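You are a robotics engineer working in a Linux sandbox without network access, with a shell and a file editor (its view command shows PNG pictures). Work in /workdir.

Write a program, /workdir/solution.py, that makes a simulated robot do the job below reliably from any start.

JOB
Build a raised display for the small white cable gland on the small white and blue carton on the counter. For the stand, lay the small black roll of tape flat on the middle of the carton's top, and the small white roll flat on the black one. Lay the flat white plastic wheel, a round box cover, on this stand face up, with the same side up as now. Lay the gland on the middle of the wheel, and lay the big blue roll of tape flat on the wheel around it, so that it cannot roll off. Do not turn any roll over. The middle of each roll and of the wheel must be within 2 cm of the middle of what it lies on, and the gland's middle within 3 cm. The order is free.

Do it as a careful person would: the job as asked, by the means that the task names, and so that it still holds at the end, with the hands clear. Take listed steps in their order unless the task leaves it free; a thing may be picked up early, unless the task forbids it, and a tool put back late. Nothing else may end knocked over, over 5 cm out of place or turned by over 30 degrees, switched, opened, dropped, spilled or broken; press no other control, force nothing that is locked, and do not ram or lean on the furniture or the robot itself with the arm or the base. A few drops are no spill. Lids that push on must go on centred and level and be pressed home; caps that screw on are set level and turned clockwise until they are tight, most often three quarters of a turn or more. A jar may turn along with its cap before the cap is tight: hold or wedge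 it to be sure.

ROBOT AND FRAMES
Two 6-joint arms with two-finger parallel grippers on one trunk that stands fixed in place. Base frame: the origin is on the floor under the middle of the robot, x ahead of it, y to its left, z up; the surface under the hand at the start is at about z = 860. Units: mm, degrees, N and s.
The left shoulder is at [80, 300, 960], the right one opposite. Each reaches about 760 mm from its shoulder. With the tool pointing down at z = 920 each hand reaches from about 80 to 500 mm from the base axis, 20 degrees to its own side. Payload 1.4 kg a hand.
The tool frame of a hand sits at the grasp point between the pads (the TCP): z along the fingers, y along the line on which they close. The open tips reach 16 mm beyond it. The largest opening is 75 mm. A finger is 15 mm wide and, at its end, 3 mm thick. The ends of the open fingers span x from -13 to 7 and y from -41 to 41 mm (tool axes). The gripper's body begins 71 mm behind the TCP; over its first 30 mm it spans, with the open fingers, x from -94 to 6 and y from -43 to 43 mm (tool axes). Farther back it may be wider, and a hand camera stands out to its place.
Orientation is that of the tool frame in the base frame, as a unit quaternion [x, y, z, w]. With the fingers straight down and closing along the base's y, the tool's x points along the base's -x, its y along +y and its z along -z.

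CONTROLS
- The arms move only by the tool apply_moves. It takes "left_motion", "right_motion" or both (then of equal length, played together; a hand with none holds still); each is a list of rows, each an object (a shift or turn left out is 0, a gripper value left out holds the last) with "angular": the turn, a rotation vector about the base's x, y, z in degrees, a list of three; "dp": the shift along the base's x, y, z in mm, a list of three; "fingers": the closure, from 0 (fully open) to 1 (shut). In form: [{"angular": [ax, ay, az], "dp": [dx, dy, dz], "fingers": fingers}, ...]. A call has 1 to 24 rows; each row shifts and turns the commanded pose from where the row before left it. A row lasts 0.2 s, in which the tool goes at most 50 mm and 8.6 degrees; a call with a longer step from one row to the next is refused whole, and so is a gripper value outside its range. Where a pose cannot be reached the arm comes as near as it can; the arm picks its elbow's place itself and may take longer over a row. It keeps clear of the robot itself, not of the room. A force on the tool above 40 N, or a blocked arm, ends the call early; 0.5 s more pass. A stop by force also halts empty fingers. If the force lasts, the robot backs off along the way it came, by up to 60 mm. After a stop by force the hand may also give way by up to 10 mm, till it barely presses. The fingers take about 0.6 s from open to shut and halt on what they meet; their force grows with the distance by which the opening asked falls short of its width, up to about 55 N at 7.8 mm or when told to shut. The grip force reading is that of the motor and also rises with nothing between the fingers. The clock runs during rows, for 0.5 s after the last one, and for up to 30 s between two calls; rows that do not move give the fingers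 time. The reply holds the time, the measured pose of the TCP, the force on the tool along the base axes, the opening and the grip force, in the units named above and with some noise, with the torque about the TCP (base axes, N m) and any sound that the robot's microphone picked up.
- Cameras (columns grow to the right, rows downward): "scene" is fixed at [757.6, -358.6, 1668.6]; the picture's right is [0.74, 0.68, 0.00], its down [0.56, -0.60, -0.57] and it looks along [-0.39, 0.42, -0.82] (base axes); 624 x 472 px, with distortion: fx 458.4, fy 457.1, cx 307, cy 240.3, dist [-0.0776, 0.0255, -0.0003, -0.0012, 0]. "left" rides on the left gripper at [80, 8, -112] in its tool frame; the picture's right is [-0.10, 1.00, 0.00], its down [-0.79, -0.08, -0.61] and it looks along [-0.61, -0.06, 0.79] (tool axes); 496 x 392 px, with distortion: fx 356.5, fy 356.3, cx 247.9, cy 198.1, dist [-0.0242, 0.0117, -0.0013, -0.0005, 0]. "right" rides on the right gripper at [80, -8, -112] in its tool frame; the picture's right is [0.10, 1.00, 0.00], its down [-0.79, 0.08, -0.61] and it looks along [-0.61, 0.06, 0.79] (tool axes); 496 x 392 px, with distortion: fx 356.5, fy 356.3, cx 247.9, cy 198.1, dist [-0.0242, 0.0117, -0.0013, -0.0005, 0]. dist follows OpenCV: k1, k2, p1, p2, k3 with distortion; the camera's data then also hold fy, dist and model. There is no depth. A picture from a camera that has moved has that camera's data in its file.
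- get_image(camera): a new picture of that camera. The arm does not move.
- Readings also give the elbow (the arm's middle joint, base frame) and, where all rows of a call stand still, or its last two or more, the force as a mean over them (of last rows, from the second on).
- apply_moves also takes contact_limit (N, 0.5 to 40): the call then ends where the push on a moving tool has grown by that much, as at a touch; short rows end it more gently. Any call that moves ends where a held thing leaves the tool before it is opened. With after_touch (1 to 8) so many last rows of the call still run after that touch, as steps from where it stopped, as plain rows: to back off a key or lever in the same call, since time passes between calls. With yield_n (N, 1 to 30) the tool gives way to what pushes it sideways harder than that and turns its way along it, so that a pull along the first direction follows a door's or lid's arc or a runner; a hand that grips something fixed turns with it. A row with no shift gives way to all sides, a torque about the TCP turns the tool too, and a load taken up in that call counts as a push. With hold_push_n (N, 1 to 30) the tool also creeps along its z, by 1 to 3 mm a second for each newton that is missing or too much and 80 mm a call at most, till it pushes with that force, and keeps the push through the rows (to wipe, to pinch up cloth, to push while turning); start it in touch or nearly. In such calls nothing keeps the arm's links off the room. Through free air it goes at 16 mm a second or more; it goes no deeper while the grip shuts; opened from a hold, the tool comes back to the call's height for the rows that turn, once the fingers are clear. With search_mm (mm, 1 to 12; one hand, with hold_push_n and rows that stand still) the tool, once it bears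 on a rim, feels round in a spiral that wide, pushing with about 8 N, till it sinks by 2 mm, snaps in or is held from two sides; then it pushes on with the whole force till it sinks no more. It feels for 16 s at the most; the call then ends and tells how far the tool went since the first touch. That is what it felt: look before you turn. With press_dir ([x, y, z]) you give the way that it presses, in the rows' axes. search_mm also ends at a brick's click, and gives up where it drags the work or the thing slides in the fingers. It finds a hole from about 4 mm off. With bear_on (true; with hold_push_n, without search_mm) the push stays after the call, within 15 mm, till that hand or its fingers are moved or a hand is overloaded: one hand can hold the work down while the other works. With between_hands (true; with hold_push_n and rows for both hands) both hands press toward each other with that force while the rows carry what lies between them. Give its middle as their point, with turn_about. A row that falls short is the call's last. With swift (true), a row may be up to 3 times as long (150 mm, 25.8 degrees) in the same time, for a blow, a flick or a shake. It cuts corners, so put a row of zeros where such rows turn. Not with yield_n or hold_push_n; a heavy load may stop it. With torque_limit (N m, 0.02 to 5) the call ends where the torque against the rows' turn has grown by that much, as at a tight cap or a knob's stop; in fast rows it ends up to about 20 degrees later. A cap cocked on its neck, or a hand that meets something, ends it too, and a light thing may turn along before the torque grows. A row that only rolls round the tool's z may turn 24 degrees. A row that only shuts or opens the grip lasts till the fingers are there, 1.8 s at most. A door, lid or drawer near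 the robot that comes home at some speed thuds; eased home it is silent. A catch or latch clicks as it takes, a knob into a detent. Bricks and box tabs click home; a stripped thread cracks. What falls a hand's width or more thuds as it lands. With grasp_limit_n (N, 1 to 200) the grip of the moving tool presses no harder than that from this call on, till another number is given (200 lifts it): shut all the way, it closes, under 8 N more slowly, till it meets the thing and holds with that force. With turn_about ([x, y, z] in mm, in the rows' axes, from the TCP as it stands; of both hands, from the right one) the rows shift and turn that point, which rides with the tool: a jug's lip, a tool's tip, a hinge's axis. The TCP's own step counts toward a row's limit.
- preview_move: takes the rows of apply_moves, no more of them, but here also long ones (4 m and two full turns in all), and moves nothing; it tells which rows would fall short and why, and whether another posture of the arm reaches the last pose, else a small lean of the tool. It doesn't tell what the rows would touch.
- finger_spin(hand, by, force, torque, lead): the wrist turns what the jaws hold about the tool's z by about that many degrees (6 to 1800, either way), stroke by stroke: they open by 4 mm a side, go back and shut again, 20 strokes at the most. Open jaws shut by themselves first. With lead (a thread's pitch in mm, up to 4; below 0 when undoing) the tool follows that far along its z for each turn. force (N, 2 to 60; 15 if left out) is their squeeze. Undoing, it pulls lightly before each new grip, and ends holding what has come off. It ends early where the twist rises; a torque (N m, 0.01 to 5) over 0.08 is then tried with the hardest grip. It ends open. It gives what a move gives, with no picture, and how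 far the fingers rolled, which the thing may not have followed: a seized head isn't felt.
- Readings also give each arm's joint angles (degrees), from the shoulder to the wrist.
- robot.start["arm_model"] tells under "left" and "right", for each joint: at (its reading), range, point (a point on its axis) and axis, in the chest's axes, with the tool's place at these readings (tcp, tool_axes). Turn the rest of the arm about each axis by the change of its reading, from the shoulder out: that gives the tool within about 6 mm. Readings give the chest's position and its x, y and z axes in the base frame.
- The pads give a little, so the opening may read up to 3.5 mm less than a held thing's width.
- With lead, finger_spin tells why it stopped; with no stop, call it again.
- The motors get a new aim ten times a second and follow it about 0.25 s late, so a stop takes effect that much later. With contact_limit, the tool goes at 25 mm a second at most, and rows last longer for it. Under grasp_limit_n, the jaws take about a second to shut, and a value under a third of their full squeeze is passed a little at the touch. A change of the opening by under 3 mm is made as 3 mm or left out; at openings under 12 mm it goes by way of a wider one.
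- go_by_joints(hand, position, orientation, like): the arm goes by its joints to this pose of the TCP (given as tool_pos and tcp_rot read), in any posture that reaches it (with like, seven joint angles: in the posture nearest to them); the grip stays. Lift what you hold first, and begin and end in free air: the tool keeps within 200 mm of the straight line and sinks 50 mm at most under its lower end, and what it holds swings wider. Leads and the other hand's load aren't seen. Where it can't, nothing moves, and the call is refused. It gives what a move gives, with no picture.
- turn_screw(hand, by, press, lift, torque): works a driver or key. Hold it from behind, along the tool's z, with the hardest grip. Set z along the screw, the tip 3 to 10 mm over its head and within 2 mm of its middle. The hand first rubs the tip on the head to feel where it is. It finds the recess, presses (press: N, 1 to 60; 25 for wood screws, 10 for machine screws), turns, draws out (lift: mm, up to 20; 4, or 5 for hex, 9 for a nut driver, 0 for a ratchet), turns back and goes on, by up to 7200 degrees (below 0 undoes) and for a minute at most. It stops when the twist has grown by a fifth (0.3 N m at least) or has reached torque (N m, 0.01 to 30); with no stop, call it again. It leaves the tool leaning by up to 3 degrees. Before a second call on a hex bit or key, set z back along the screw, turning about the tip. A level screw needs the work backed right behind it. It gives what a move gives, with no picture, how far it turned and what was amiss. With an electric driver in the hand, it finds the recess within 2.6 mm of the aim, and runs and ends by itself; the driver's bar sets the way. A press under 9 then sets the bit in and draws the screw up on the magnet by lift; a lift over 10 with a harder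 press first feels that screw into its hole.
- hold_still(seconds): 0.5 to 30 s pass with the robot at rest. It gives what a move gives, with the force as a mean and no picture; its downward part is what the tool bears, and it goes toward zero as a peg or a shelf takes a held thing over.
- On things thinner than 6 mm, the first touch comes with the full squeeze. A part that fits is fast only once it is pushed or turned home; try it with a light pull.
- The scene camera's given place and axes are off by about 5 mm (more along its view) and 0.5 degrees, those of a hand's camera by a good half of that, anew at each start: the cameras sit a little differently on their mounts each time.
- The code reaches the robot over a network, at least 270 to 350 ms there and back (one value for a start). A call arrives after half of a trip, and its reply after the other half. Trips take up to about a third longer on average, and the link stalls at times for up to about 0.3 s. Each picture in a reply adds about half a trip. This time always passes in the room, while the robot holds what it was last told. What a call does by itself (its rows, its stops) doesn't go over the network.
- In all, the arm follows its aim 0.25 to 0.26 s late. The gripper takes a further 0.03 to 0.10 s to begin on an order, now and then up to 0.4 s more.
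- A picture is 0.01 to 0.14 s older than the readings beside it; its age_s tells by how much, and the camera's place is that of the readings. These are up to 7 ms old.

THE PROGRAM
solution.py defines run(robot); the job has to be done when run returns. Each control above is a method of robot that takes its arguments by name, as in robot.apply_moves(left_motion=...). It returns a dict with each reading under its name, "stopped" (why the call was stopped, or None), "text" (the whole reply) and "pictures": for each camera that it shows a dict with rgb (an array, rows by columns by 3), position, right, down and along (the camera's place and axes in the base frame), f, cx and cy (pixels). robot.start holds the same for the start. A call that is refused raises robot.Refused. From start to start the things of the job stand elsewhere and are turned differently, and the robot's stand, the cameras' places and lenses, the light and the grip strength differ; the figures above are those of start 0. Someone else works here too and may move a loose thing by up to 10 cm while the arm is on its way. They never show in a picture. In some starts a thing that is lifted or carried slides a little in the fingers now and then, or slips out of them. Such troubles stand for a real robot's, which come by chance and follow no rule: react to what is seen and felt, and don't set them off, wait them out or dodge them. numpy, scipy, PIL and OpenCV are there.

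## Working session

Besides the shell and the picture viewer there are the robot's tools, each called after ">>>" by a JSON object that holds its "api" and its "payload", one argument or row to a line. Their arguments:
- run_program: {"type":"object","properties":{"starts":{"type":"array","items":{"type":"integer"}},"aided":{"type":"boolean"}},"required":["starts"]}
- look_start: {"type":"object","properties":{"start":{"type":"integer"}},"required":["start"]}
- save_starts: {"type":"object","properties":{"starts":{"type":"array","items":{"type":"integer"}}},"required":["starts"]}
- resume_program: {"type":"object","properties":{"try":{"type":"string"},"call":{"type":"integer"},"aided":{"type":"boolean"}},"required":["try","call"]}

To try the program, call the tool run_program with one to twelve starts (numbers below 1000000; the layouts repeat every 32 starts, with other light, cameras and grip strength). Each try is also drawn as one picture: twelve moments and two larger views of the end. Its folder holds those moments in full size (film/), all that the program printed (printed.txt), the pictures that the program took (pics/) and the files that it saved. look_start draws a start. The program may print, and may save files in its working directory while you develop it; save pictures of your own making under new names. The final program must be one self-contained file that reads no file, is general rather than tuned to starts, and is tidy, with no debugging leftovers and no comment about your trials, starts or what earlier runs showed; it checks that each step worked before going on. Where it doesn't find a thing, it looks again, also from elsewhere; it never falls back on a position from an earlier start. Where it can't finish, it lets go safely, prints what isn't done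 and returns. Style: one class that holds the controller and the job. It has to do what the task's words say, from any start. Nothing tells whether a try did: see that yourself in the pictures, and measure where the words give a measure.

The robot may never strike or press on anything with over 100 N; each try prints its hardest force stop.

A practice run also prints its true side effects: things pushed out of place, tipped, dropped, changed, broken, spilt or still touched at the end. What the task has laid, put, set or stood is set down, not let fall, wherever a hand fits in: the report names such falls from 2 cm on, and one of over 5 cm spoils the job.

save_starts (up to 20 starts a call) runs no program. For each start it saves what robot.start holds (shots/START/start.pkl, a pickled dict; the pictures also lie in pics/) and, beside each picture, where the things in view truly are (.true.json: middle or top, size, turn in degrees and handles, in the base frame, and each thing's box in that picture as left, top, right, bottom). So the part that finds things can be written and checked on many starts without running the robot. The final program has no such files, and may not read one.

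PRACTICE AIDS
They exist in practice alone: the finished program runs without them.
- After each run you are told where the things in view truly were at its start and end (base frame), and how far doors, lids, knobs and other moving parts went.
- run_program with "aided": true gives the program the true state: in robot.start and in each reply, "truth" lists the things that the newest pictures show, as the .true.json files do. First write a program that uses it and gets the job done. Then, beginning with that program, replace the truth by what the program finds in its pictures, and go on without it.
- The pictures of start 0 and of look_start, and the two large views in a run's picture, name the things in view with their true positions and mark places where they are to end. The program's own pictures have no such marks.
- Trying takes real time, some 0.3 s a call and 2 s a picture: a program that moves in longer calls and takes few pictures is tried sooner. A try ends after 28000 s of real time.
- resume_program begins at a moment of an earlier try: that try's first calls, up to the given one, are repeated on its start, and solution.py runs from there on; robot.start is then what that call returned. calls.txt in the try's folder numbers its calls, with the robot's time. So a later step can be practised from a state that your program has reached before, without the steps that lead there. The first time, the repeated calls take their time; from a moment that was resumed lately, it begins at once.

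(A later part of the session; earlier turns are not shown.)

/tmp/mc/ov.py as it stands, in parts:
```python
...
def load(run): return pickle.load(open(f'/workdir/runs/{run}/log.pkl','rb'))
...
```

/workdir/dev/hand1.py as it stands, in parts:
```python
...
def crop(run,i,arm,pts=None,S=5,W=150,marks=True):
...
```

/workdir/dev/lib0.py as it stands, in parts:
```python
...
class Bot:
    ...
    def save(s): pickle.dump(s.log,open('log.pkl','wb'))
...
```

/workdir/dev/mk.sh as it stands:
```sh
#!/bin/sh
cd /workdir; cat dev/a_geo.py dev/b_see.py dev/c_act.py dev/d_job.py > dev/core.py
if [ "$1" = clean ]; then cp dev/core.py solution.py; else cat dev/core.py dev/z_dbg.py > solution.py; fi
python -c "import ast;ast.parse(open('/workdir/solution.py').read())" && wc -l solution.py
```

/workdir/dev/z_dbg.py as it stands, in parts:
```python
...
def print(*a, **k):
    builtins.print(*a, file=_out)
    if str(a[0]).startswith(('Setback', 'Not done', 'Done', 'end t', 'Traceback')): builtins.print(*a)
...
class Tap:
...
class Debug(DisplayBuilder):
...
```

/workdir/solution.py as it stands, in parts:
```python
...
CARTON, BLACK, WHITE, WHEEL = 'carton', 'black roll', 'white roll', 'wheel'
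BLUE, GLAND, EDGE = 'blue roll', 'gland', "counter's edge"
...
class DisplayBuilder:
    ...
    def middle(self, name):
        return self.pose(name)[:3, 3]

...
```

View /workdir/viz/slips.png

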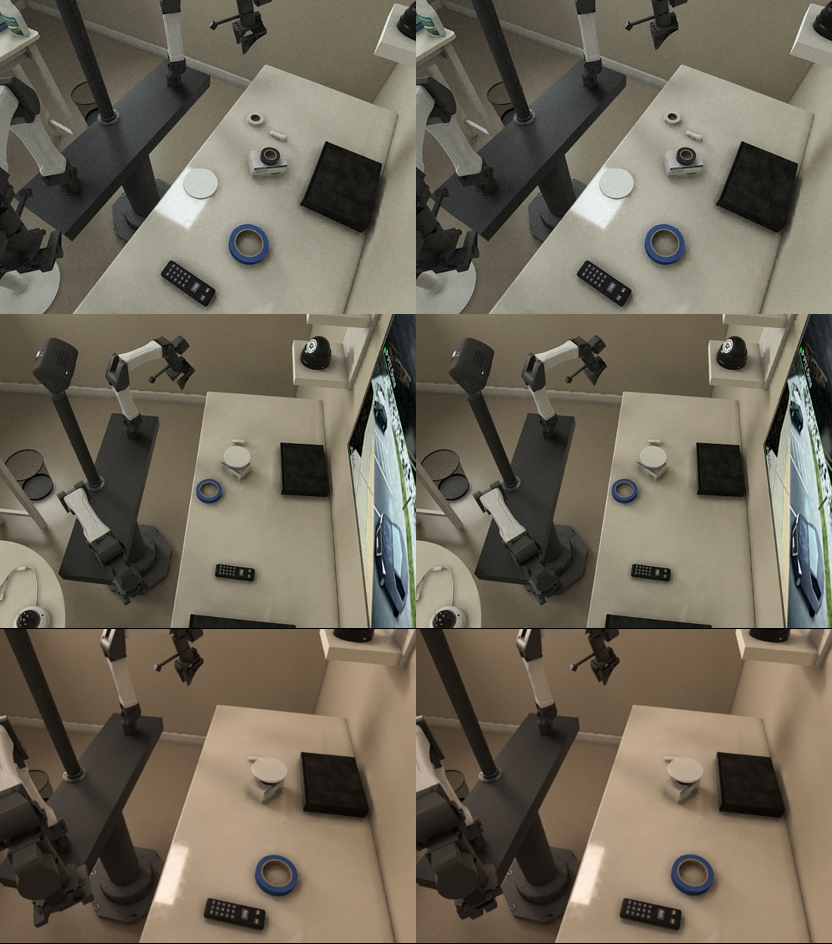

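>>> {"api": "run_program", "payload": {
  "starts": [114,115,116,117,118,119,120,121,122]
}}

```text
start 114: the program ran to its end; ended at 595 s after 296 calls; force stops 0; side effects: none; picture: runs/025_start114/film.png
truly, at the start (base frame, mm): insulating tape middle [485.0, 132.0, 869.0], turned -49.0 degrees; network plug box middle [670.0, 17.0, 890.0], turned 19.0 degrees; insulating tape middle [498.0, 305.0, 869.0], turned 150.0 degrees; white junction box cover middle [470.0, -70.0, 863.0], turned -90.0 degrees; cable gland middle [618.0, 250.0, 870.0], turned -91.0 degrees; masking tape middle [619.0, -218.0, 872.0], turned 56.0 degrees; remote rewind button middle [549.0, -341.0, 882.0], slid to -0.0 (shut 0.0, open 1.0); remote play button middle [549.0, -354.0, 882.0], slid to -0.0 (shut 0.0, open 1.0); remote forward button middle [549.0, -367.0, 882.0], slid to -0.0 (shut 0.0, open 1.0); remote minus button middle [562.0, -342.0, 882.0], slid to -0.0 (shut 0.0, open 1.0); remote zero button middle [562.0, -354.0, 882.0], slid to -0.0 (shut 0.0, open 1.0); remote plus button middle [562.0, -367.0, 882.0], slid to -0.0 (shut 0.0, open 1.0); remote seven button middle [575.0, -342.0, 882.0], slid to -0.0 (shut 0.0, open 1.0); remote eight button middle [575.0, -355.0, 882.0], slid to -0.0 (shut 0.0, open 1.0); remote nine button middle [575.0, -368.0, 882.0], slid to -0.0 (shut 0.0, open 1.0); remote four button middle [588.0, -342.0, 882.0], slid to -0.0 (shut 0.0, open 1.0)
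truly, at the end (base frame, mm): network plug box middle [670.0, 17.0, 890.0], turned 19.0 degrees; white junction box cover middle [673.0, 15.0, 961.0], turned -79.0 degrees; cable gland middle [686.0, 9.0, 974.0], turned -115.0 degrees; masking tape middle [673.0, 16.0, 977.0], turned 86.0 degrees; remote forward button middle [549.0, -367.0, 882.0], slid to -0.0 (shut 0.0, open 1.0); remote play button middle [549.0, -354.0, 882.0], slid to -0.0 (shut 0.0, open 1.0); remote plus button middle [562.0, -367.0, 882.0], slid to -0.0 (shut 0.0, open 1.0); remote rewind button middle [549.0, -341.0, 882.0], slid to -0.0 (shut 0.0, open 1.0); remote zero button middle [562.0, -354.0, 882.0], slid to -0.0 (shut 0.0, open 1.0); remote nine button middle [575.0, -368.0, 882.0], slid to -0.0 (shut 0.0, open 1.0); remote minus button middle [562.0, -342.0, 882.0], slid to -0.0 (shut 0.0, open 1.0); remote eight button middle [575.0, -355.0, 882.0], slid to -0.0 (shut 0.0, open 1.0); remote six button middle [588.0, -368.0, 882.0], slid to -0.0 (shut 0.0, open 1.0); remote seven button middle [575.0, -342.0, 882.0], slid to -0.0 (shut 0.0, open 1.0); remote five button middle [588.0, -355.0, 882.0], slid to -0.0 (shut 0.0, open 1.0); remote three button middle [601.0, -369.0, 882.0], slid to -0.0 (shut 0.0, open 1.0)
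truly, parts that move: remote rewind button slides from 0 (shut) to 1 (open) mm: -0 at the start, -0 to -0 on the way, -0 at the end; remote play button slides from 0 (shut) to 1 (open) mm: -0 at the start, -0 to -0 on the way, -0 at the end; remote forward button slides from 0 (shut) to 1 (open) mm: -0 at the start, -0 to -0 on the way, -0 at the end; remote minus button slides from 0 (shut) to 1 (open) mm: -0 at the start, -0 to -0 on the way, -0 at the end; remote zero button slides from 0 (shut) to 1 (open) mm: -0 at the start, -0 to -0 on the way, -0 at the end; remote plus button slides from 0 (shut) to 1 (open) mm: -0 at the start, -0 to -0 on the way, -0 at the end; remote seven button slides from 0 (shut) to 1 (open) mm: -0 at the start, -0 to -0 on the way, -0 at the end; remote eight button slides from 0 (shut) to 1 (open) mm: -0 at the start, -0 to -0 on the way, -0 at the end
Done. Off the middle: black roll 11 mm, white roll 10 mm, wheel 2 mm, blue roll 3 mm, gland 8 mm.

start 115: the program ran to its end; ended at 1117 s after 574 calls; force stops 0; side effects: none; picture: runs/025_start115/film.png
truly, at the start (base frame, mm): insulating tape middle [563.0, 18.0, 869.0], turned -67.0 degrees; network plug box middle [686.0, -88.0, 890.0], turned 4.0 degrees; insulating tape middle [541.0, 212.0, 869.0], turned 22.0 degrees; white junction box cover middle [470.0, -170.0, 863.0], turned -90.0 degrees; cable gland middle [618.0, 150.0, 870.0], turned -91.0 degrees; masking tape middle [692.0, -202.0, 872.0], turned -89.0 degrees; remote nine button middle [575.0, -468.0, 882.0], slid to -0.0 (shut 0.0, open 1.0); gland nut middle [588.0, 151.0, 868.0], turned -91.0 degrees; remote six button middle [588.0, -468.0, 882.0], slid to -0.0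 (shut 0.0, open 1.0); remote control middle [605.0, -456.0, 871.0], turned -92.0 degrees; remote three button middle [601.0, -469.0, 882.0], slid to -0.0 (shut 0.0, open 1.0); remote all views button middle [630.0, -457.0, 882.0], slid to -0.0 (shut 0.0, open 2.0); left cupboard left door middle [422.0, 292.0, 448.0], turned to 0.0 degrees (shut 0.0, open 95.0)
truly, at the end (base frame, mm): insulating tape middle [689.0, -87.0, 929.0], turned 165.0 degrees; network plug box middle [686.0, -88.0, 890.0], turned 4.0 degrees; insulating tape middle [688.0, -88.0, 948.0], turned -32.0 degrees; white junction box cover middle [687.0, -90.0, 961.0], turned -84.0 degrees; cable gland middle [703.0, -83.0, 974.0], turned -70.0 degrees; masking tape middle [693.0, -86.0, 977.0], turned -86.0 degrees; remote forward button middle [549.0, -467.0, 882.0], slid to -0.0 (shut 0.0, open 1.0); remote play button middle [549.0, -454.0, 882.0], slid to -0.0 (shut 0.0, open 1.0); remote rewind button middle [549.0, -441.0, 882.0], slid to -0.0 (shut 0.0, open 1.0); remote plus button middle [562.0, -467.0, 882.0], slid to -0.0 (shut 0.0, open 1.0); remote zero button middle [562.0, -454.0, 882.0], slid to -0.0 (shut 0.0, open 1.0); remote minus button middle [562.0, -442.0, 882.0], slid to -0.0 (shut 0.0, open 1.0); remote nine button middle [575.0, -468.0, 882.0], slid to -0.0 (shut 0.0, open 1.0); remote eight button middle [575.0, -455.0, 882.0], slid to -0.0 (shut 0.0, open 1.0); remote seven button middle [575.0, -442.0, 882.0], slid to -0.0 (shut 0.0, open 1.0); remote six button middle [588.0, -468.0, 882.0], slid to -0.0 (shut 0.0, open 1.0)
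truly, parts that move: remote nine button slides from 0 (shut) to 1 (open) mm: -0 at the start, -0 to -0 on the way, -0 at the end; remote six button slides from 0 (shut) to 1 (open) mm: -0 at the start, -0 to -0 on the way, -0 at the end; remote three button slides from 0 (shut) to 1 (open) mm: -0 at the start, -0 to -0 on the way, -0 at the end; remote all views button slides from 0 (shut) to 2 (open) mm: -0 at the start, -0 to -0 on the way, -0 at the end; left cupboard left door turns from 0 (shut) to 95 (open) degrees: 0 at the start, 0 to 0 on the way, 0 at the end; first dome camera eyeball turns from 0 (shut) to 75 (open) degrees: 40 at the start, 40 to 40 on the way, 40 at the end; first dome camera lens barrel turns from -175 (shut) to 175 (open) degrees: -0 at the start, -0 to -0 on the way, -0 at the end; remote power button slides from 0 (shut) to 2 (open) mm: -0 at the start, -0 to -0 on the way, -0 at the end
Setback: the black roll slipped out of the fingers.
Setback: the black roll slipped out of the fingers.
Setback: the white roll wasn't where it had been seen.
Setback: the right arm stopped short: out of reach.
Done. Off the middle: black roll 3 mm, white roll 1 mm, wheel 2 mm, blue roll 6 mm, gland 8 mm.

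start 116: the program ran to its end; ended at 469 s after 246 calls; force stops 0; side effects: none; picture: runs/025_start116/film.png
truly, at the start (base frame, mm): insulating tape middle [429.0, 6.0, 869.0], turned -162.0 degrees; network plug box middle [622.0, -32.0, 890.0], turned 23.0 degrees; insulating tape middle [432.0, 198.0, 869.0], turned 69.0 degrees; white junction box cover middle [420.0, -170.0, 863.0], turned -90.0 degrees; cable gland middle [568.0, 150.0, 870.0], turned -91.0 degrees; masking tape middle [668.0, -338.0, 872.0], turned -87.0 degrees; gland nut middle [538.0, 151.0, 868.0], turned -91.0 degrees; remote control middle [555.0, -456.0, 871.0], turned -92.0 degrees; remote all views button middle [580.0, -457.0, 882.0], slid to -0.0 (shut 0.0, open 2.0); remote power button middle [610.0, -447.0, 882.0], slid to -0.0 (shut 0.0, open 2.0); remote view button middle [610.0, -469.0, 882.0], slid to -0.0 (shut 0.0, open 2.0); left cupboard left door middle [371.0, 293.0, 448.0], turned to 0.0 degrees (shut 0.0, open 95.0)
truly, at the end (base frame, mm): network plug box middle [622.0, -32.0, 890.0], turned 23.0 degrees; white junction box cover middle [625.0, -30.0, 961.0], turned -105.0 degrees; cable gland middle [633.0, -33.0, 974.0], turned -120.0 degrees; masking tape middle [625.0, -28.0, 977.0], turned -58.0 degrees; remote forward button middle [499.0, -467.0, 882.0], slid to -0.0 (shut 0.0, open 1.0); remote play button middle [499.0, -454.0, 882.0], slid to -0.0 (shut 0.0, open 1.0); remote rewind button middle [499.0, -441.0, 882.0], slid to -0.0 (shut 0.0, open 1.0); remote plus button middle [512.0, -467.0, 882.0], slid to -0.0 (shut 0.0, open 1.0); remote zero button middle [512.0, -454.0, 882.0], slid to -0.0 (shut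 0.0, open 1.0); remote minus button middle [512.0, -442.0, 882.0], slid to -0.0 (shut 0.0, open 1.0); remote nine button middle [525.0, -468.0, 882.0], slid to -0.0 (shut 0.0, open 1.0); remote eight button middle [525.0, -455.0, 882.0], slid to -0.0 (shut 0.0, open 1.0); remote seven button middle [525.0, -442.0, 882.0], slid to -0.0 (shut 0.0, open 1.0); remote six button middle [538.0, -468.0, 882.0], slid to -0.0 (shut 0.0, open 1.0); remote five button middle [538.0, -455.0, 882.0], slid to -0.0 (shut 0.0, open 1.0); remote four button middle [538.0, -442.0, 882.0], slid to -0.0 (shut 0.0, open 1.0)
truly, parts that move: remote all views button slides from 0 (shut) to 2 (open) mm: -0 at the start, -0 to -0 on the way, -0 at the end; remote power button slides from 0 (shut) to 2 (open) mm: -0 at the start, -0 to -0 on the way, -0 at the end; remote view button slides from 0 (shut) to 2 (open) mm: -0 at the start, -0 to -0 on the way, -0 at the end; left cupboard left door turns from 0 (shut) to 95 (open) degrees: 0 at the start, 0 to 0 on the way, 0 at the end; left cupboard right door turns from 0 (shut) to 95 (open) degrees: 0 at the start, 0 to 0 on the way, 0 at the end; remote forward button slides from 0 (shut) to 1 (open) mm: -0 at the start, -0 to -0 on the way, -0 at the end; remote play button slides from 0 (shut) to 1 (open) mm: -0 at the start, -0 to -0 on the way, -0 at the end; remote rewind button slides from 0 (shut) to 1 (open) mm: -0 at the start, -0 to -0 on the way, -0 at the end
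Done. Off the middle: black roll 2 mm, white roll 1 mm, wheel 1 mm, blue roll 4 mm, gland 4 mm.

start 117: the program ran to its end; ended at 682 s after 345 calls; force stops 0; side effects: none; picture: runs/025_start117/film.png
truly, at the start (base frame, mm): insulating tape middle [601.0, 6.0, 869.0], turned 46.0 degrees; network plug box middle [698.0, 104.0, 890.0], turned -88.0 degrees; insulating tape middle [478.0, 177.0, 869.0], turned 81.0 degrees; white junction box cover middle [520.0, -120.0, 863.0], turned -90.0 degrees; cable gland middle [668.0, 200.0, 870.0], turned -91.0 degrees; masking tape middle [707.0, -252.0, 872.0], turned 7.0 degrees; remote seven button middle [625.0, -392.0, 882.0], slid to -0.0 (shut 0.0, open 1.0); remote four button middle [638.0, -392.0, 882.0], slid to -0.0 (shut 0.0, open 1.0); gland nut middle [638.0, 201.0, 868.0], turned -91.0 degrees; remote one button middle [651.0, -393.0, 882.0], slid to -0.0 (shut 0.0, open 1.0); remote control middle [655.0, -406.0, 871.0], turned -92.0 degrees; remote all views button middle [680.0, -407.0, 882.0], slid to -0.0 (shut 0.0, open 2.0); remote power button middle [710.0, -397.0, 882.0], slid to -0.0 (shut 0.0, open 2.0)
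truly, at the end (base frame, mm): insulating tape middle [700.0, 106.0, 929.0], turned 57.0 degrees; network plug box middle [698.0, 104.0, 890.0], turned -88.0 degrees; white junction box cover middle [700.0, 102.0, 961.0], turned -57.0 degrees; cable gland middle [709.0, 101.0, 975.0], turned -107.0 degrees; masking tape middle [699.0, 105.0, 977.0], turned 56.0 degrees; remote seven button middle [625.0, -392.0, 882.0], slid to -0.0 (shut 0.0, open 1.0); remote four button middle [638.0, -392.0, 882.0], slid to -0.0 (shut 0.0, open 1.0); remote one button middle [651.0, -393.0, 882.0], slid to -0.0 (shut 0.0, open 1.0); remote control middle [655.0, -406.0, 871.0], turned -92.0 degrees
truly, parts that move: remote seven button slides from 0 (shut) to 1 (open) mm: -0 at the start, -0 to -0 on the way, -0 at the end; remote four button slides from 0 (shut) to 1 (open) mm: -0 at the start, -0 to -0 on the way, -0 at the end; remote one button slides from 0 (shut) to 1 (open) mm: -0 at the start, -0 to -0 on the way, -0 at the end; remote all views button slides from 0 (shut) to 2 (open) mm: -0 at the start, -0 to -0 on the way, -0 at the end; remote power button slides from 0 (shut) to 2 (open) mm: -0 at the start, -0 to -0 on the way, -0 at the end; remote rewind button slides from 0 (shut) to 1 (open) mm: -0 at the start, -0 to -0 on the way, -0 at the end; remote plus button slides from 0 (shut) to 1 (open) mm: -0 at the start, -0 to -0 on the way, -0 at the end; remote zero button slides from 0 (shut) to 1 (open) mm: -0 at the start, -0 to -0 on the way, -0 at the end
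Done. Off the middle: black roll 3 mm, white roll 3 mm, wheel 2 mm, blue roll 2 mm, gland 2 mm.

start 118: the program ran to its end; ended at 481 s after 258 calls; force stops 0; side effects: none; picture: runs/025_start118/film.png
truly, at the start (base frame, mm): insulating tape middle [489.0, 53.0, 869.0], turned -82.0 degrees; network plug box middle [614.0, 12.0, 890.0], turned -91.0 degrees; insulating tape middle [437.0, 182.0, 869.0], turned 147.0 degrees; white junction box cover middle [470.0, -120.0, 863.0], turned -90.0 degrees; cable gland middle [618.0, 200.0, 870.0], turned -91.0 degrees; masking tape middle [648.0, -159.0, 872.0], turned 48.0 degrees; remote rewind button middle [549.0, -391.0, 882.0], slid to -0.0 (shut 0.0, open 1.0); remote play button middle [549.0, -404.0, 882.0], slid to -0.0 (shut 0.0, open 1.0); remote minus button middle [562.0, -392.0, 882.0], slid to -0.0 (shut 0.0, open 1.0); remote forward button middle [549.0, -417.0, 882.0], slid to -0.0 (shut 0.0, open 1.0); remote zero button middle [562.0, -404.0, 882.0], slid to -0.0 (shut 0.0, open 1.0); remote seven button middle [575.0, -392.0, 882.0], slid to -0.0 (shut 0.0, open 1.0); remote plus button middle [562.0, -417.0, 882.0], slid to -0.0 (shut 0.0, open 1.0); remote eight button middle [575.0, -405.0, 882.0], slid to -0.0 (shut 0.0, open 1.0); remote four button middle [588.0, -392.0, 882.0], slid to -0.0 (shut 0.0, open 1.0); remote nine button middle [575.0, -418.0, 882.0], slid to -0.0 (shut 0.0, open 1.0)
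truly, at the end (base frame, mm): insulating tape middle [618.0, 11.0, 929.0], turned -79.0 degrees; network plug box middle [614.0, 12.0, 890.0], turned -91.0 degrees; white junction box cover middle [620.0, 14.0, 961.0], turned -58.0 degrees; cable gland middle [630.0, 11.0, 974.0], turned -117.0 degrees; masking tape middle [622.0, 16.0, 977.0], turned 61.0 degrees; remote forward button middle [549.0, -417.0, 882.0], slid to -0.0 (shut 0.0, open 1.0); remote play button middle [549.0, -404.0, 882.0], slid to -0.0 (shut 0.0, open 1.0); remote rewind button middle [549.0, -391.0, 882.0], slid to -0.0 (shut 0.0, open 1.0); remote plus button middle [562.0, -417.0, 882.0], slid to -0.0 (shut 0.0, open 1.0); remote zero button middle [562.0, -404.0, 882.0], slid to -0.0 (shut 0.0, open 1.0); remote minus button middle [562.0, -392.0, 882.0], slid to -0.0 (shut 0.0, open 1.0); remote nine button middle [575.0, -418.0, 882.0], slid to -0.0 (shut 0.0, open 1.0); remote eight button middle [575.0, -405.0, 882.0], slid to -0.0 (shut 0.0, open 1.0); remote seven button middle [575.0, -392.0, 882.0], slid to -0.0 (shut 0.0, open 1.0); remote six button middle [588.0, -418.0, 882.0], slid to -0.0 (shut 0.0, open 1.0); remote five button middle [588.0, -405.0, 882.0], slid to -0.0 (shut 0.0, open 1.0)
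truly, parts that move: remote rewind button slides from 0 (shut) to 1 (open) mm: -0 at the start, -0 to -0 on the way, -0 at the end; remote play button slides from 0 (shut) to 1 (open) mm: -0 at the start, -0 to -0 on the way, -0 at the end; remote minus button slides from 0 (shut) to 1 (open) mm: -0 at the start, -0 to -0 on the way, -0 at the end; remote forward button slides from 0 (shut) to 1 (open) mm: -0 at the start, -0 to -0 on the way, -0 at the end; remote zero button slides from 0 (shut) to 1 (open) mm: -0 at the start, -0 to -0 on the way, -0 at the end; remote seven button slides from 0 (shut) to 1 (open) mm: -0 at the start, -0 to -0 on the way, -0 at the end; remote plus button slides from 0 (shut) to 1 (open) mm: -0 at the start, -0 to -0 on the way, -0 at the end; remote eight button slides from 0 (shut) to 1 (open) mm: -0 at the start, -0 to -0 on the way, -0 at the end
Done. Off the middle: black roll 4 mm, white roll 1 mm, wheel 3 mm, blue roll 9 mm, gland 10 mm.

start 119: the program ran to its end; ended at 630 s after 338 calls; force stops 0; side effects: none; picture: runs/025_start119/film.png
truly, at the start (base frame, mm): insulating tape middle [433.0, 24.0, 869.0], turned -117.0 degrees; network plug box middle [636.0, 116.0, 890.0], turned 35.0 degrees; insulating tape middle [485.0, 159.0, 869.0], turned 36.0 degrees; white junction box cover middle [470.0, -120.0, 863.0], turned -90.0 degrees; cable gland middle [618.0, 200.0, 870.0], turned -91.0 degrees; masking tape middle [619.0, -154.0, 872.0], turned -85.0 degrees; gland nut middle [588.0, 201.0, 868.0], turned -91.0 degrees; remote control middle [605.0, -406.0, 871.0], turned -92.0 degrees; remote all views button middle [630.0, -407.0, 882.0], slid to -0.0 (shut 0.0,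 open 2.0); remote power button middle [660.0, -397.0, 882.0], slid to -0.0 (shut 0.0, open 2.0); remote view button middle [660.0, -419.0, 882.0], slid to -0.0 (shut 0.0, open 2.0); left cupboard left door middle [422.0, 342.0, 448.0], turned to 0.0 degrees (shut 0.0, open 95.0)
truly, at the end (base frame, mm): network plug box middle [636.0, 116.0, 890.0], turned 35.0 degrees; white junction box cover middle [642.0, 116.0, 961.0], turned -56.0 degrees; cable gland middle [652.0, 112.0, 974.0], turned -108.0 degrees; masking tape middle [641.0, 115.0, 977.0], turned -42.0 degrees; remote forward button middle [549.0, -417.0, 882.0], slid to -0.0 (shut 0.0, open 1.0); remote plus button middle [562.0, -417.0, 882.0], slid to -0.0 (shut 0.0, open 1.0); remote nine button middle [575.0, -418.0, 882.0], slid to -0.0 (shut 0.0, open 1.0); remote six button middle [588.0, -418.0, 882.0], slid to -0.0 (shut 0.0, open 1.0); remote three button middle [601.0, -419.0, 882.0], slid to -0.0 (shut 0.0, open 1.0); remote control middle [605.0, -406.0, 871.0], turned -92.0 degrees; first camera lead middle [-110.0, -564.0, 948.0]; first dome camera hood middle [-68.0, -702.0, 994.0], turned -90.0 degrees; first dome camera middle [-68.0, -702.0, 953.0], turned -90.0 degrees; remote all views button middle [630.0, -407.0, 882.0], slid to -0.0 (shut 0.0, open 2.0); remote view button middle [660.0, -419.0, 882.0], slid to -0.0 (shut 0.0, open 2.0); remote power button middle [660.0, -397.0, 882.0], slid to -0.0 (shut 0.0, open 2.0)
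truly, parts that move: remote all views button slides from 0 (shut) to 2 (open) mm: -0 at the start, -0 to -0 on the way, -0 at the end; remote power button slides from 0 (shut) to 2 (open) mm: -0 at the start, -0 to -0 on the way, -0 at the end; remote view button slides from 0 (shut) to 2 (open) mm: -0 at the start, -0 to -0 on the way, -0 at the end; left cupboard left door turns from 0 (shut) to 95 (open) degrees: 0 at the start, 0 to 0 on the way, 0 at the end; remote rewind button slides from 0 (shut) to 1 (open) mm: -0 at the start, -0 to -0 on the way, -0 at the end; remote minus button slides from 0 (shut) to 1 (open) mm: -0 at the start, -0 to -0 on the way, -0 at the end; remote seven button slides from 0 (shut) to 1 (open) mm: -0 at the start, -0 to -0 on the way, -0 at the end; left cupboard right door turns from 0 (shut) to 95 (open) degrees: 0 at the start, 0 to 0 on the way, 0 at the end
Setback: the black roll wasn't where it had been seen.
Done. Off the middle: black roll 6 mm, white roll 3 mm, wheel 4 mm, blue roll 0 mm, gland 5 mm.

start 120: the program ran to its end; ended at 564 s after 281 calls; force stops 0; side effects: none; picture: runs/025_start120/film.png
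truly, at the start (base frame, mm): insulating tape middle [439.0, 101.0, 869.0], turned -118.0 degrees; network plug box middle [568.0, 28.0, 890.0], turned -81.0 degrees; insulating tape middle [382.0, 247.0, 869.0], turned 165.0 degrees; white junction box cover middle [420.0, -170.0, 863.0], turned -90.0 degrees; cable gland middle [568.0, 150.0, 870.0], turned -91.0 degrees; masking tape middle [678.0, -248.0, 872.0], turned 168.0 degrees; remote rewind button middle [499.0, -441.0, 882.0], slid to -0.0 (shut 0.0, open 1.0); remote minus button middle [512.0, -442.0, 882.0], slid to -0.0 (shut 0.0, open 1.0); remote play button middle [499.0, -454.0, 882.0], slid to -0.0 (shut 0.0, open 1.0); remote seven button middle [525.0, -442.0, 882.0], slid to -0.0 (shut 0.0, open 1.0); remote zero button middle [512.0, -454.0, 882.0], slid to -0.0 (shut 0.0, open 1.0); remote forward button middle [499.0, -467.0, 882.0], slid to -0.0 (shut 0.0, open 1.0); remote four button middle [538.0, -442.0, 882.0], slid to -0.0 (shut 0.0, open 1.0); remote eight button middle [525.0, -455.0, 882.0], slid to -0.0 (shut 0.0, open 1.0); remote plus button middle [512.0, -467.0, 882.0], slid to -0.0 (shut 0.0, open 1.0); remote five button middle [538.0, -455.0, 882.0], slid to -0.0 (shut 0.0, open 1.0)
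truly, at the end (base frame, mm): network plug box middle [568.0, 28.0, 890.0], turned -81.0 degrees; white junction box cover middle [571.0, 28.0, 961.0], turned -58.0 degrees; cable gland middle [576.0, 25.0, 974.0], turned -119.0 degrees; masking tape middle [569.0, 29.0, 977.0], turned -152.0 degrees; remote forward button middle [499.0, -467.0, 882.0], slid to -0.0 (shut 0.0, open 1.0); remote play button middle [499.0, -454.0, 882.0], slid to -0.0 (shut 0.0, open 1.0); remote rewind button middle [499.0, -441.0, 882.0], slid to -0.0 (shut 0.0, open 1.0); remote plus button middle [512.0, -467.0, 882.0], slid to -0.0 (shut 0.0, open 1.0); remote zero button middle [512.0, -454.0, 882.0], slid to -0.0 (shut 0.0, open 1.0); remote minus button middle [512.0, -442.0, 882.0], slid to -0.0 (shut 0.0, open 1.0); remote nine button middle [525.0, -468.0, 882.0], slid to -0.0 (shut 0.0, open 1.0); remote eight button middle [525.0, -455.0, 882.0], slid to -0.0 (shut 0.0, open 1.0); remote seven button middle [525.0, -442.0, 882.0], slid to -0.0 (shut 0.0, open 1.0); remote six button middle [538.0, -468.0, 882.0], slid to -0.0 (shut 0.0, open 1.0); remote five button middle [538.0, -455.0, 882.0], slid to -0.0 (shut 0.0, open 1.0); remote four button middle [538.0, -442.0, 882.0], slid to -0.0 (shut 0.0, open 1.0)
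truly, parts that move: remote rewind button slides from 0 (shut) to 1 (open) mm: -0 at the start, -0 to -0 on the way, -0 at the end; remote minus button slides from 0 (shut) to 1 (open) mm: -0 at the start, -0 to -0 on the way, -0 at the end; remote play button slides from 0 (shut) to 1 (open) mm: -0 at the start, -0 to -0 on the way, -0 at the end; remote seven button slides from 0 (shut) to 1 (open) mm: -0 at the start, -0 to -0 on the way, -0 at the end; remote zero button slides from 0 (shut) to 1 (open) mm: -0 at the start, -0 to -0 on the way, -0 at the end; remote forward button slides from 0 (shut) to 1 (open) mm: -0 at the start, -0 to -0 on the way, -0 at the end; remote four button slides from 0 (shut) to 1 (open) mm: -0 at the start, -0 to -0 on the way, -0 at the end; remote eight button slides from 0 (shut) to 1 (open) mm: -0 at the start, -0 to -0 on the way, -0 at the end
Setback: the white roll slipped out of the fingers.
Done. Off the middle: black roll 1 mm, white roll 3 mm, wheel 3 mm, blue roll 2 mm, gland 2 mm.

start 121: the program ran to its end; ended at 483 s after 251 calls; force stops 0; side effects: none; picture: runs/025_start121/film.png
truly, at the start (base frame, mm): insulating tape middle [527.0, 191.0, 869.0], turned 173.0 degrees; network plug box middle [603.0, 72.0, 890.0], turned 49.0 degrees; insulating tape middle [487.0, 293.0, 869.0], turned -81.0 degrees; white junction box cover middle [420.0, 30.0, 863.0], turned -90.0 degrees; cable gland middle [568.0, 350.0, 870.0], turned -91.0 degrees; masking tape middle [592.0, -128.0, 872.0], turned -54.0 degrees; remote forward button middle [499.0, -267.0, 882.0], slid to -0.0 (shut 0.0, open 1.0); remote play button middle [499.0, -254.0, 882.0], slid to -0.0 (shut 0.0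, open 1.0); remote rewind button middle [499.0, -241.0, 882.0], slid to -0.0 (shut 0.0, open 1.0); remote plus button middle [512.0, -267.0, 882.0], slid to -0.0 (shut 0.0, open 1.0); remote zero button middle [512.0, -254.0, 882.0], slid to -0.0 (shut 0.0, open 1.0); remote minus button middle [512.0, -242.0, 882.0], slid to -0.0 (shut 0.0, open 1.0); remote nine button middle [525.0, -268.0, 882.0], slid to -0.0 (shut 0.0, open 1.0); remote eight button middle [525.0, -255.0, 882.0], slid to -0.0 (shut 0.0, open 1.0); remote seven button middle [525.0, -242.0, 882.0], slid to -0.0 (shut 0.0, open 1.0); remote six button middle [538.0, -268.0, 882.0], slid to -0.0 (shut 0.0, open 1.0)
truly, at the end (base frame, mm): insulating tape middle [606.0, 69.0, 929.0], turned 163.0 degrees; network plug box middle [603.0, 72.0, 890.0], turned 50.0 degrees; insulating tape middle [609.0, 68.0, 948.0], turned -102.0 degrees; white junction box cover middle [607.0, 71.0, 961.0], turned -114.0 degrees; cable gland middle [615.0, 66.0, 974.0], turned -113.0 degrees; masking tape middle [607.0, 70.0, 977.0], turned -39.0 degrees; remote forward button middle [499.0, -267.0, 882.0], slid to -0.0 (shut 0.0, open 1.0); large recorder power button middle [411.0, -835.0, 918.0], slid to -0.0 (shut 0.0, open 2.0); remote plus button middle [512.0, -267.0, 882.0], slid to -0.0 (shut 0.0, open 1.0); remote play button middle [499.0, -254.0, 882.0], slid to -0.0 (shut 0.0, open 1.0); remote nine button middle [525.0, -268.0, 882.0], slid to -0.0 (shut 0.0, open 1.0); remote zero button middle [512.0, -254.0, 882.0], slid to -0.0 (shut 0.0, open 1.0); remote rewind button middle [499.0, -241.0, 882.0], slid to -0.0 (shut 0.0, open 1.0); large recorder middle [592.0, -670.0, 903.0], turned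 -90.0 degrees; remote eight button middle [525.0, -255.0, 882.0], slid to -0.0 (shut 0.0, open 1.0); remote six button middle [538.0, -268.0, 882.0], slid to -0.0 (shut 0.0, open 1.0)
truly, parts that move: remote forward button slides from 0 (shut) to 1 (open) mm: -0 at the start, -0 to -0 on the way, -0 at the end; remote play button slides from 0 (shut) to 1 (open) mm: -0 at the start, -0 to -0 on the way, -0 at the end; remote rewind button slides from 0 (shut) to 1 (open) mm: -0 at the start, -0 to -0 on the way, -0 at the end; remote plus button slides from 0 (shut) to 1 (open) mm: -0 at the start, -0 to -0 on the way, -0 at the end; remote zero button slides from 0 (shut) to 1 (open) mm: -0 at the start, -0 to -0 on the way, -0 at the end; remote minus button slides from 0 (shut) to 1 (open) mm: -0 at the start, -0 to -0 on the way, -0 at the end; remote nine button slides from 0 (shut) to 1 (open) mm: -0 at the start, -0 to -0 on the way, -0 at the end; remote eight button slides from 0 (shut) to 1 (open) mm: -0 at the start, -0 to -0 on the way, -0 at the end
Done. Off the middle: black roll 3 mm, white roll 3 mm, wheel 3 mm, blue roll 0 mm, gland 1 mm.

start 122: the program ran to its end; ended at 585 s after 300 calls; force stops 0; side effects: none; picture: runs/025_start122/film.png
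truly, at the start (base frame, mm): insulating tape middle [525.0, 59.0, 869.0], turned 165.0 degrees; network plug box middle [719.0, 44.0, 890.0], turned 96.0 degrees; insulating tape middle [623.0, 142.0, 869.0], turned 88.0 degrees; white junction box cover middle [520.0, -120.0, 863.0], turned -90.0 degrees; cable gland middle [668.0, 200.0, 870.0], turned -91.0 degrees; masking tape middle [687.0, -190.0, 872.0], turned -19.0 degrees; gland nut middle [638.0, 201.0, 868.0], turned -91.0 degrees; remote control middle [655.0, -406.0, 871.0], turned -92.0 degrees; remote all views button middle [680.0, -407.0, 882.0], slid to -0.0 (shut 0.0, open 2.0); remote power button middle [710.0, -397.0, 882.0], slid to -0.0 (shut 0.0, open 2.0); remote view button middle [710.0, -419.0, 882.0], slid to -0.0 (shut 0.0, open 2.0); left cupboard left door middle [472.0, 342.0, 448.0], turned to 0.0 degrees (shut 0.0, open 95.0)
truly, at the end (base frame, mm): insulating tape middle [723.0, 44.0, 929.0], turned 174.0 degrees; network plug box middle [719.0, 44.0, 890.0], turned 96.0 degrees; white junction box cover middle [721.0, 42.0, 961.0], turned -64.0 degrees; cable gland middle [739.0, 36.0, 975.0], turned -110.0 degrees; masking tape middle [725.0, 41.0, 977.0], turned -3.0 degrees; first camera lead middle [-60.0, -564.0, 948.0]; first dome camera eyeball middle [-18.0, -702.0, 994.0], turned to 40.0 degrees (shut 0.0, open 75.0); first dome camera hood middle [-18.0, -702.0, 994.0], turned -90.0 degrees; first dome camera middle [-18.0, -702.0, 953.0], turned -90.0 degrees; first dome camera lens barrel middle [-35.0, -705.0, 1015.0], turned to -0.0 degrees (shut -175.0, open 175.0); second camera power socket middle [26.0, -834.0, 950.0], turned -160.0 degrees; second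 camera network socket middle [-26.0, -807.0, 955.0], turned -115.0 degrees; remote control middle [655.0, -406.0, 871.0], turned -92.0 degrees; second camera network tail middle [18.0, -870.0, 951.0]; remote all views button middle [680.0, -407.0, 882.0], slid to -0.0 (shut 0.0, open 2.0)
truly, parts that move: remote all views button slides from 0 (shut) to 2 (open) mm: -0 at the start, -0 to -0 on the way, -0 at the end; remote power button slides from 0 (shut) to 2 (open) mm: -0 at the start, -0 to -0 on the way, -0 at the end; remote view button slides from 0 (shut) to 2 (open) mm: -0 at the start, -0 to -0 on the way, -0 at the end; left cupboard left door turns from 0 (shut) to 95 (open) degrees: 0 at the start, 0 to 0 on the way, 0 at the end; first dome camera eyeball turns from 0 (shut) to 75 (open) degrees: 40 at the start, 40 to 40 on the way, 40 at the end; first dome camera lens barrel turns from -175 (shut) to 175 (open) degrees: -0 at the start, -0 to -0 on the way, -0 at the end; remote rewind button slides from 0 (shut) to 1 (open) mm: -0 at the start, -0 to -0 on the way, -0 at the end; remote zero button slides from 0 (shut) to 1 (open) mm: -0 at the start, -0 to -0 on the way, -0 at the end
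Done. Off the middle: black roll 4 mm, white roll 3 mm, wheel 6 mm, blue roll 6 mm, gland 13 mm.
```

```bash
cd /workdir; python - <<'E'
import glob, json, os
from PIL import Image, ImageDraw
r='025_start115'
fs = sorted(glob.glob(f'runs/{r}/pics/*.json'))
print(r, ' '.join(os.path.basename(f)[:5]+('' if 'scene' in f else '@%d'%json.load(open(f))['position'][2]) for f in fs))
sc=[f[:-4]+'png' for f in fs if 'scene' in f][:12]
im=Image.new('RGB',(4*320,3*280))
for i,f in enumerate(sc):
    t=Image.open(f).crop((230,110,550,390)); ImageDraw.Draw(t).text((3,3),os.path.basename(f)[:3],fill='red'); im.paste(t,(i%4*320,i//4*280))
im.save('viz/slips.png')
E
```

```text
025_start115 000_l@998 000_r@996 000_s 007_s 010_l@1082 012_l@1083 015_l@1084 017_l@1066 024_r@1069 027_r@1069 029_r@1072 032_r@1073 037_l@1082 044_r@921 057_s 061_r@1070 069_l@941 091_s 092_l@937 095_s 096_l@928 108_l@964 113_s 118_r@916 128_s 131_l@1084 140_r@922 157_s 158_r@975 164_s 165_r@956 181_r@1015 184_s 187_l@941 190_s 192_l@1083 198_l@939 206_s 207_l@933 210_s 211_l@914 221_l@956 226_s 231_r@911 240_s 241_r@988 249_s 250_r@965 261_r@1024 265_s 270_r@993 276_r@950 279_r@951 283_r@951 286_r@951 289_r@1000 292_s 297_r@939 314_s 315_r@935 323_s 324_r@912 341_r@958 345_s 350_l@956 353_l@912 361_s 362_l@996 365_s 366_l@979 388_l@992 393_s 399_l@1055 402_l@1010 415_s 416_l@995 419_s 420_l@977 432_l@991 436_s 441_r@912 457_s 458_r@1011 462_s 463_r@1004 477_r@1061 480_s 486_l@936 505_s 506_l@934 509_s 510_l@916 524_l@952 528_s 533_r@913 559_r@931 563_s 568_r@914 582_s 583_r@1015 591_s 592_r@1002 613_r@1032 616_s
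```

View /workdir/viz/slips.png

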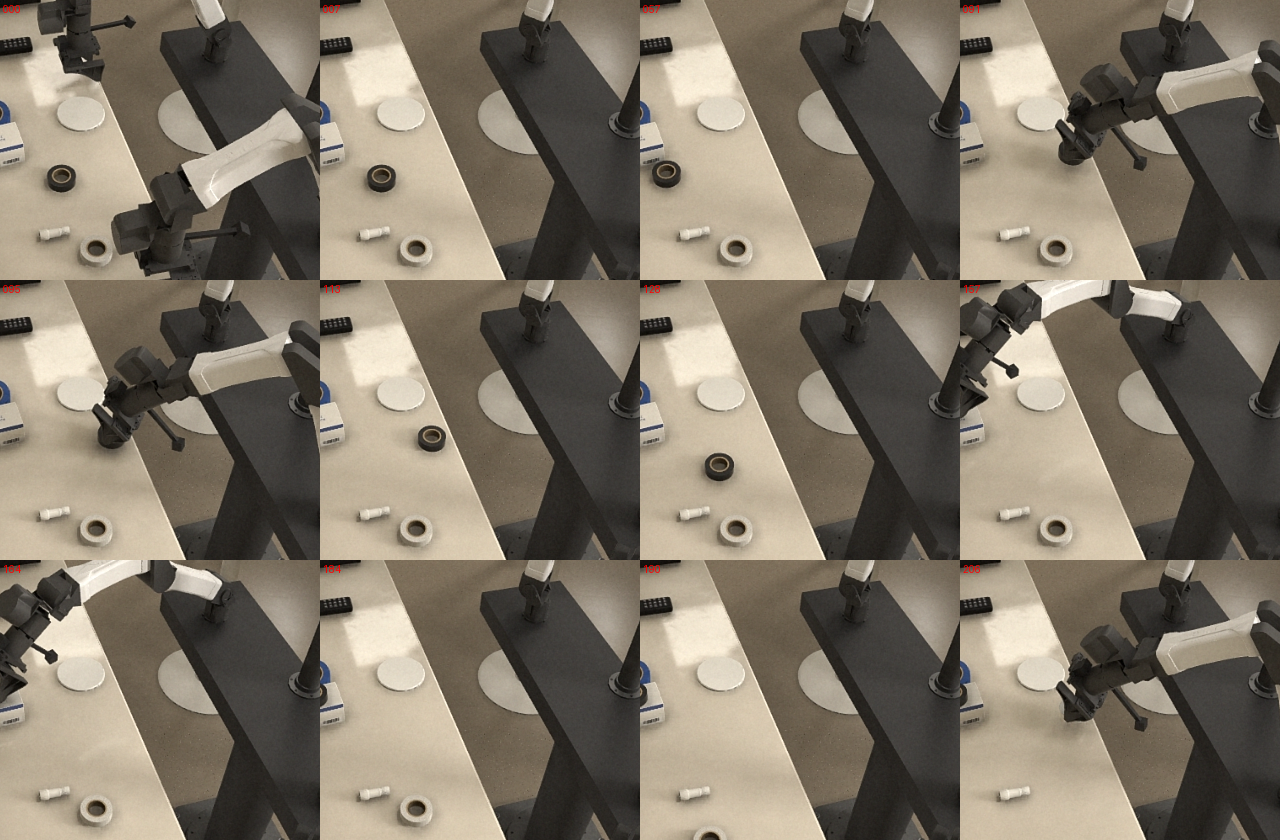

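```bash
cd /workdir; cp solution.py dev/good_v23.py; cat > dev/z_trace.py <<'E'


_ga = Tap.__getattr__
WATCH = {'on': False}
def _watch(s, k):
    f = _ga(s, k)
    def g(**kw):
        o = f(**kw)
        if WATCH['on'] and k == 'apply_moves':
            b = WATCH['b']; arm = WATCH['arm']
            t = [t for t in (o.get('truth') or []) if t['name'] == WATCH['key']]
            t = t and min(t, key=lambda t: norm(np.array(t['centre']) - WATCH['at']))
            print('        T c%d' % s.calls, o[arm + '_tool_pos'], 'gap', o[arm + '_finger_gap'], o[arm + '_finger_force'], o['stopped'], t and {a: v for a, v in t.items() if a not in ('name', 'box')})
        return o
    return g
Tap.__getattr__ = _watch
_pick = Debug.pick
def _p(s, arm, name, grip):
    WATCH.update(on=True, b=s, arm=arm, at=s.middle(name), key={BLUE: 'masking tape', WHEEL: 'white junction box cover', GLAND: 'cable gland'}.get(name, 'insulating tape'))
    try: return _pick(s, arm, name, grip)
    finally:
        s.robot.apply_moves(**{arm + '_motion': [{}]}); WATCH['on'] = False
Debug.pick = _p
MOST_MOVES = 5
E
dev/mk.sh; cat dev/z_trace.py >> solution.py; cat runs/025_start115/pics/044_right.json | head -c 600; sed -n 40,60p runs/025_start115/calls.txt
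```

```text
1530 solution.py
{"position": [450.9, -65.0, 921.6], "right": [-0.6025, 0.7954, -0.0656], "down": [-0.0425, 0.0502, 0.9978], "along": [0.797, 0.6039, 0.0035], "f": 356.5, "cx": 247.9, "cy": 198.1, "fy": 356.3, "dist": [-0.0242, 0.0117, -0.0013, -0.0005, 0], "model": "radial", "age_s": 0.039}40 116.2 s apply_moves
41 116.5 s get_image
42 123.2 s apply_moves
43 124.7 s apply_moves
44 125.0 s get_image
45 131.6 s apply_moves
46 133.0 s apply_moves
47 140.2 s apply_moves
48 143.0 s apply_moves
49 144.2 s apply_moves
50 144.6 s get_image
51 146.9 s apply_moves
52 148.3 s apply_moves
53 149.6 s apply_moves
54 150.8 s apply_moves
55 152.1 s apply_moves
56 153.3 s apply_moves
57 154.6 s apply_moves
58 156.4 s apply_moves
59 157.7 s apply_moves
60 158.9 s apply_moves
```

>>> {"api": "run_program", "payload": {
  "starts": [115],
  "aided": true
}}

```text
start 115: the program ran to its end; ended at 383 s after 201 calls; force stops 0; side effects: none; picture: runs/026_start115/film.png
truly, at the start (base frame, mm): insulating tape middle [563.0, 18.0, 869.0], turned -67.0 degrees; network plug box middle [686.0, -88.0, 890.0], turned 4.0 degrees; insulating tape middle [541.0, 212.0, 869.0], turned 22.0 degrees; white junction box cover middle [470.0, -170.0, 863.0], turned -90.0 degrees; cable gland middle [618.0, 150.0, 870.0], turned -91.0 degrees; masking tape middle [692.0, -202.0, 872.0], turned -89.0 degrees; remote nine button middle [575.0, -468.0, 882.0], slid to -0.0 (shut 0.0, open 1.0); gland nut middle [588.0, 151.0, 868.0], turned -91.0 degrees; remote six button middle [588.0, -468.0, 882.0], slid to -0.0 (shut 0.0, open 1.0); remote control middle [605.0, -456.0, 871.0], turned -92.0 degrees; remote three button middle [601.0, -469.0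, 882.0], slid to -0.0 (shut 0.0, open 1.0); remote all views button middle [630.0, -457.0, 882.0], slid to -0.0 (shut 0.0, open 2.0); left cupboard left door middle [422.0, 292.0, 448.0], turned to 0.0 degrees (shut 0.0, open 95.0)
truly, at the end (base frame, mm): insulating tape middle [691.0, -87.0, 929.0], turned -81.0 degrees; network plug box middle [686.0, -88.0, 890.0], turned 4.0 degrees; insulating tape middle [689.0, -88.0, 948.0], turned -24.0 degrees; white junction box cover middle [411.0, -167.0, 863.0], turned -90.0 degrees; cable gland middle [618.0, 150.0, 870.0], turned -91.0 degrees; masking tape middle [606.0, -250.0, 872.0], turned -93.0 degrees; remote forward button middle [549.0, -467.0, 882.0], slid to -0.0 (shut 0.0, open 1.0); remote play button middle [549.0, -454.0, 882.0], slid to -0.0 (shut 0.0, open 1.0); remote rewind button middle [549.0, -441.0, 882.0], slid to -0.0 (shut 0.0, open 1.0); remote plus button middle [562.0, -467.0, 882.0], slid to -0.0 (shut 0.0, open 1.0); remote zero button middle [562.0, -454.0, 882.0], slid to -0.0 (shut 0.0, open 1.0); remote minus button middle [562.0, -442.0, 882.0], slid to -0.0 (shut 0.0, open 1.0); remote nine button middle [575.0, -468.0, 882.0], slid to -0.0 (shut 0.0, open 1.0); remote eight button middle [575.0, -455.0, 882.0], slid to -0.0 (shut 0.0, open 1.0); remote seven button middle [575.0, -442.0, 882.0], slid to -0.0 (shut 0.0, open 1.0); remote six button middle [588.0, -468.0, 882.0], slid to -0.0 (shut 0.0, open 1.0)
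truly, parts that move: remote nine button slides from 0 (shut) to 1 (open) mm: -0 at the start, -0 to -0 on the way, -0 at the end; remote six button slides from 0 (shut) to 1 (open) mm: -0 at the start, -0 to -0 on the way, -0 at the end; remote three button slides from 0 (shut) to 1 (open) mm: -0 at the start, -0 to -0 on the way, -0 at the end; remote all views button slides from 0 (shut) to 2 (open) mm: -0 at the start, -0 to -0 on the way, -0 at the end; left cupboard left door turns from 0 (shut) to 95 (open) degrees: 0 at the start, 0 to 0 on the way, 0 at the end; first dome camera eyeball turns from 0 (shut) to 75 (open) degrees: 40 at the start, 40 to 40 on the way, 40 at the end; first dome camera lens barrel turns from -175 (shut) to 175 (open) degrees: -0 at the start, -0 to -0 on the way, -0 at the end; left cupboard right door turns from 0 (shut) to 95 (open) degrees: 0 at the start, 0 to 0 on the way, 0 at the end
Not done: the wheel is not in its place on the white roll.
Not done: the blue roll is not in its place on the wheel.
Not done: the gland is not in its place on the wheel.
end t383 calls 201 cpu 34
```

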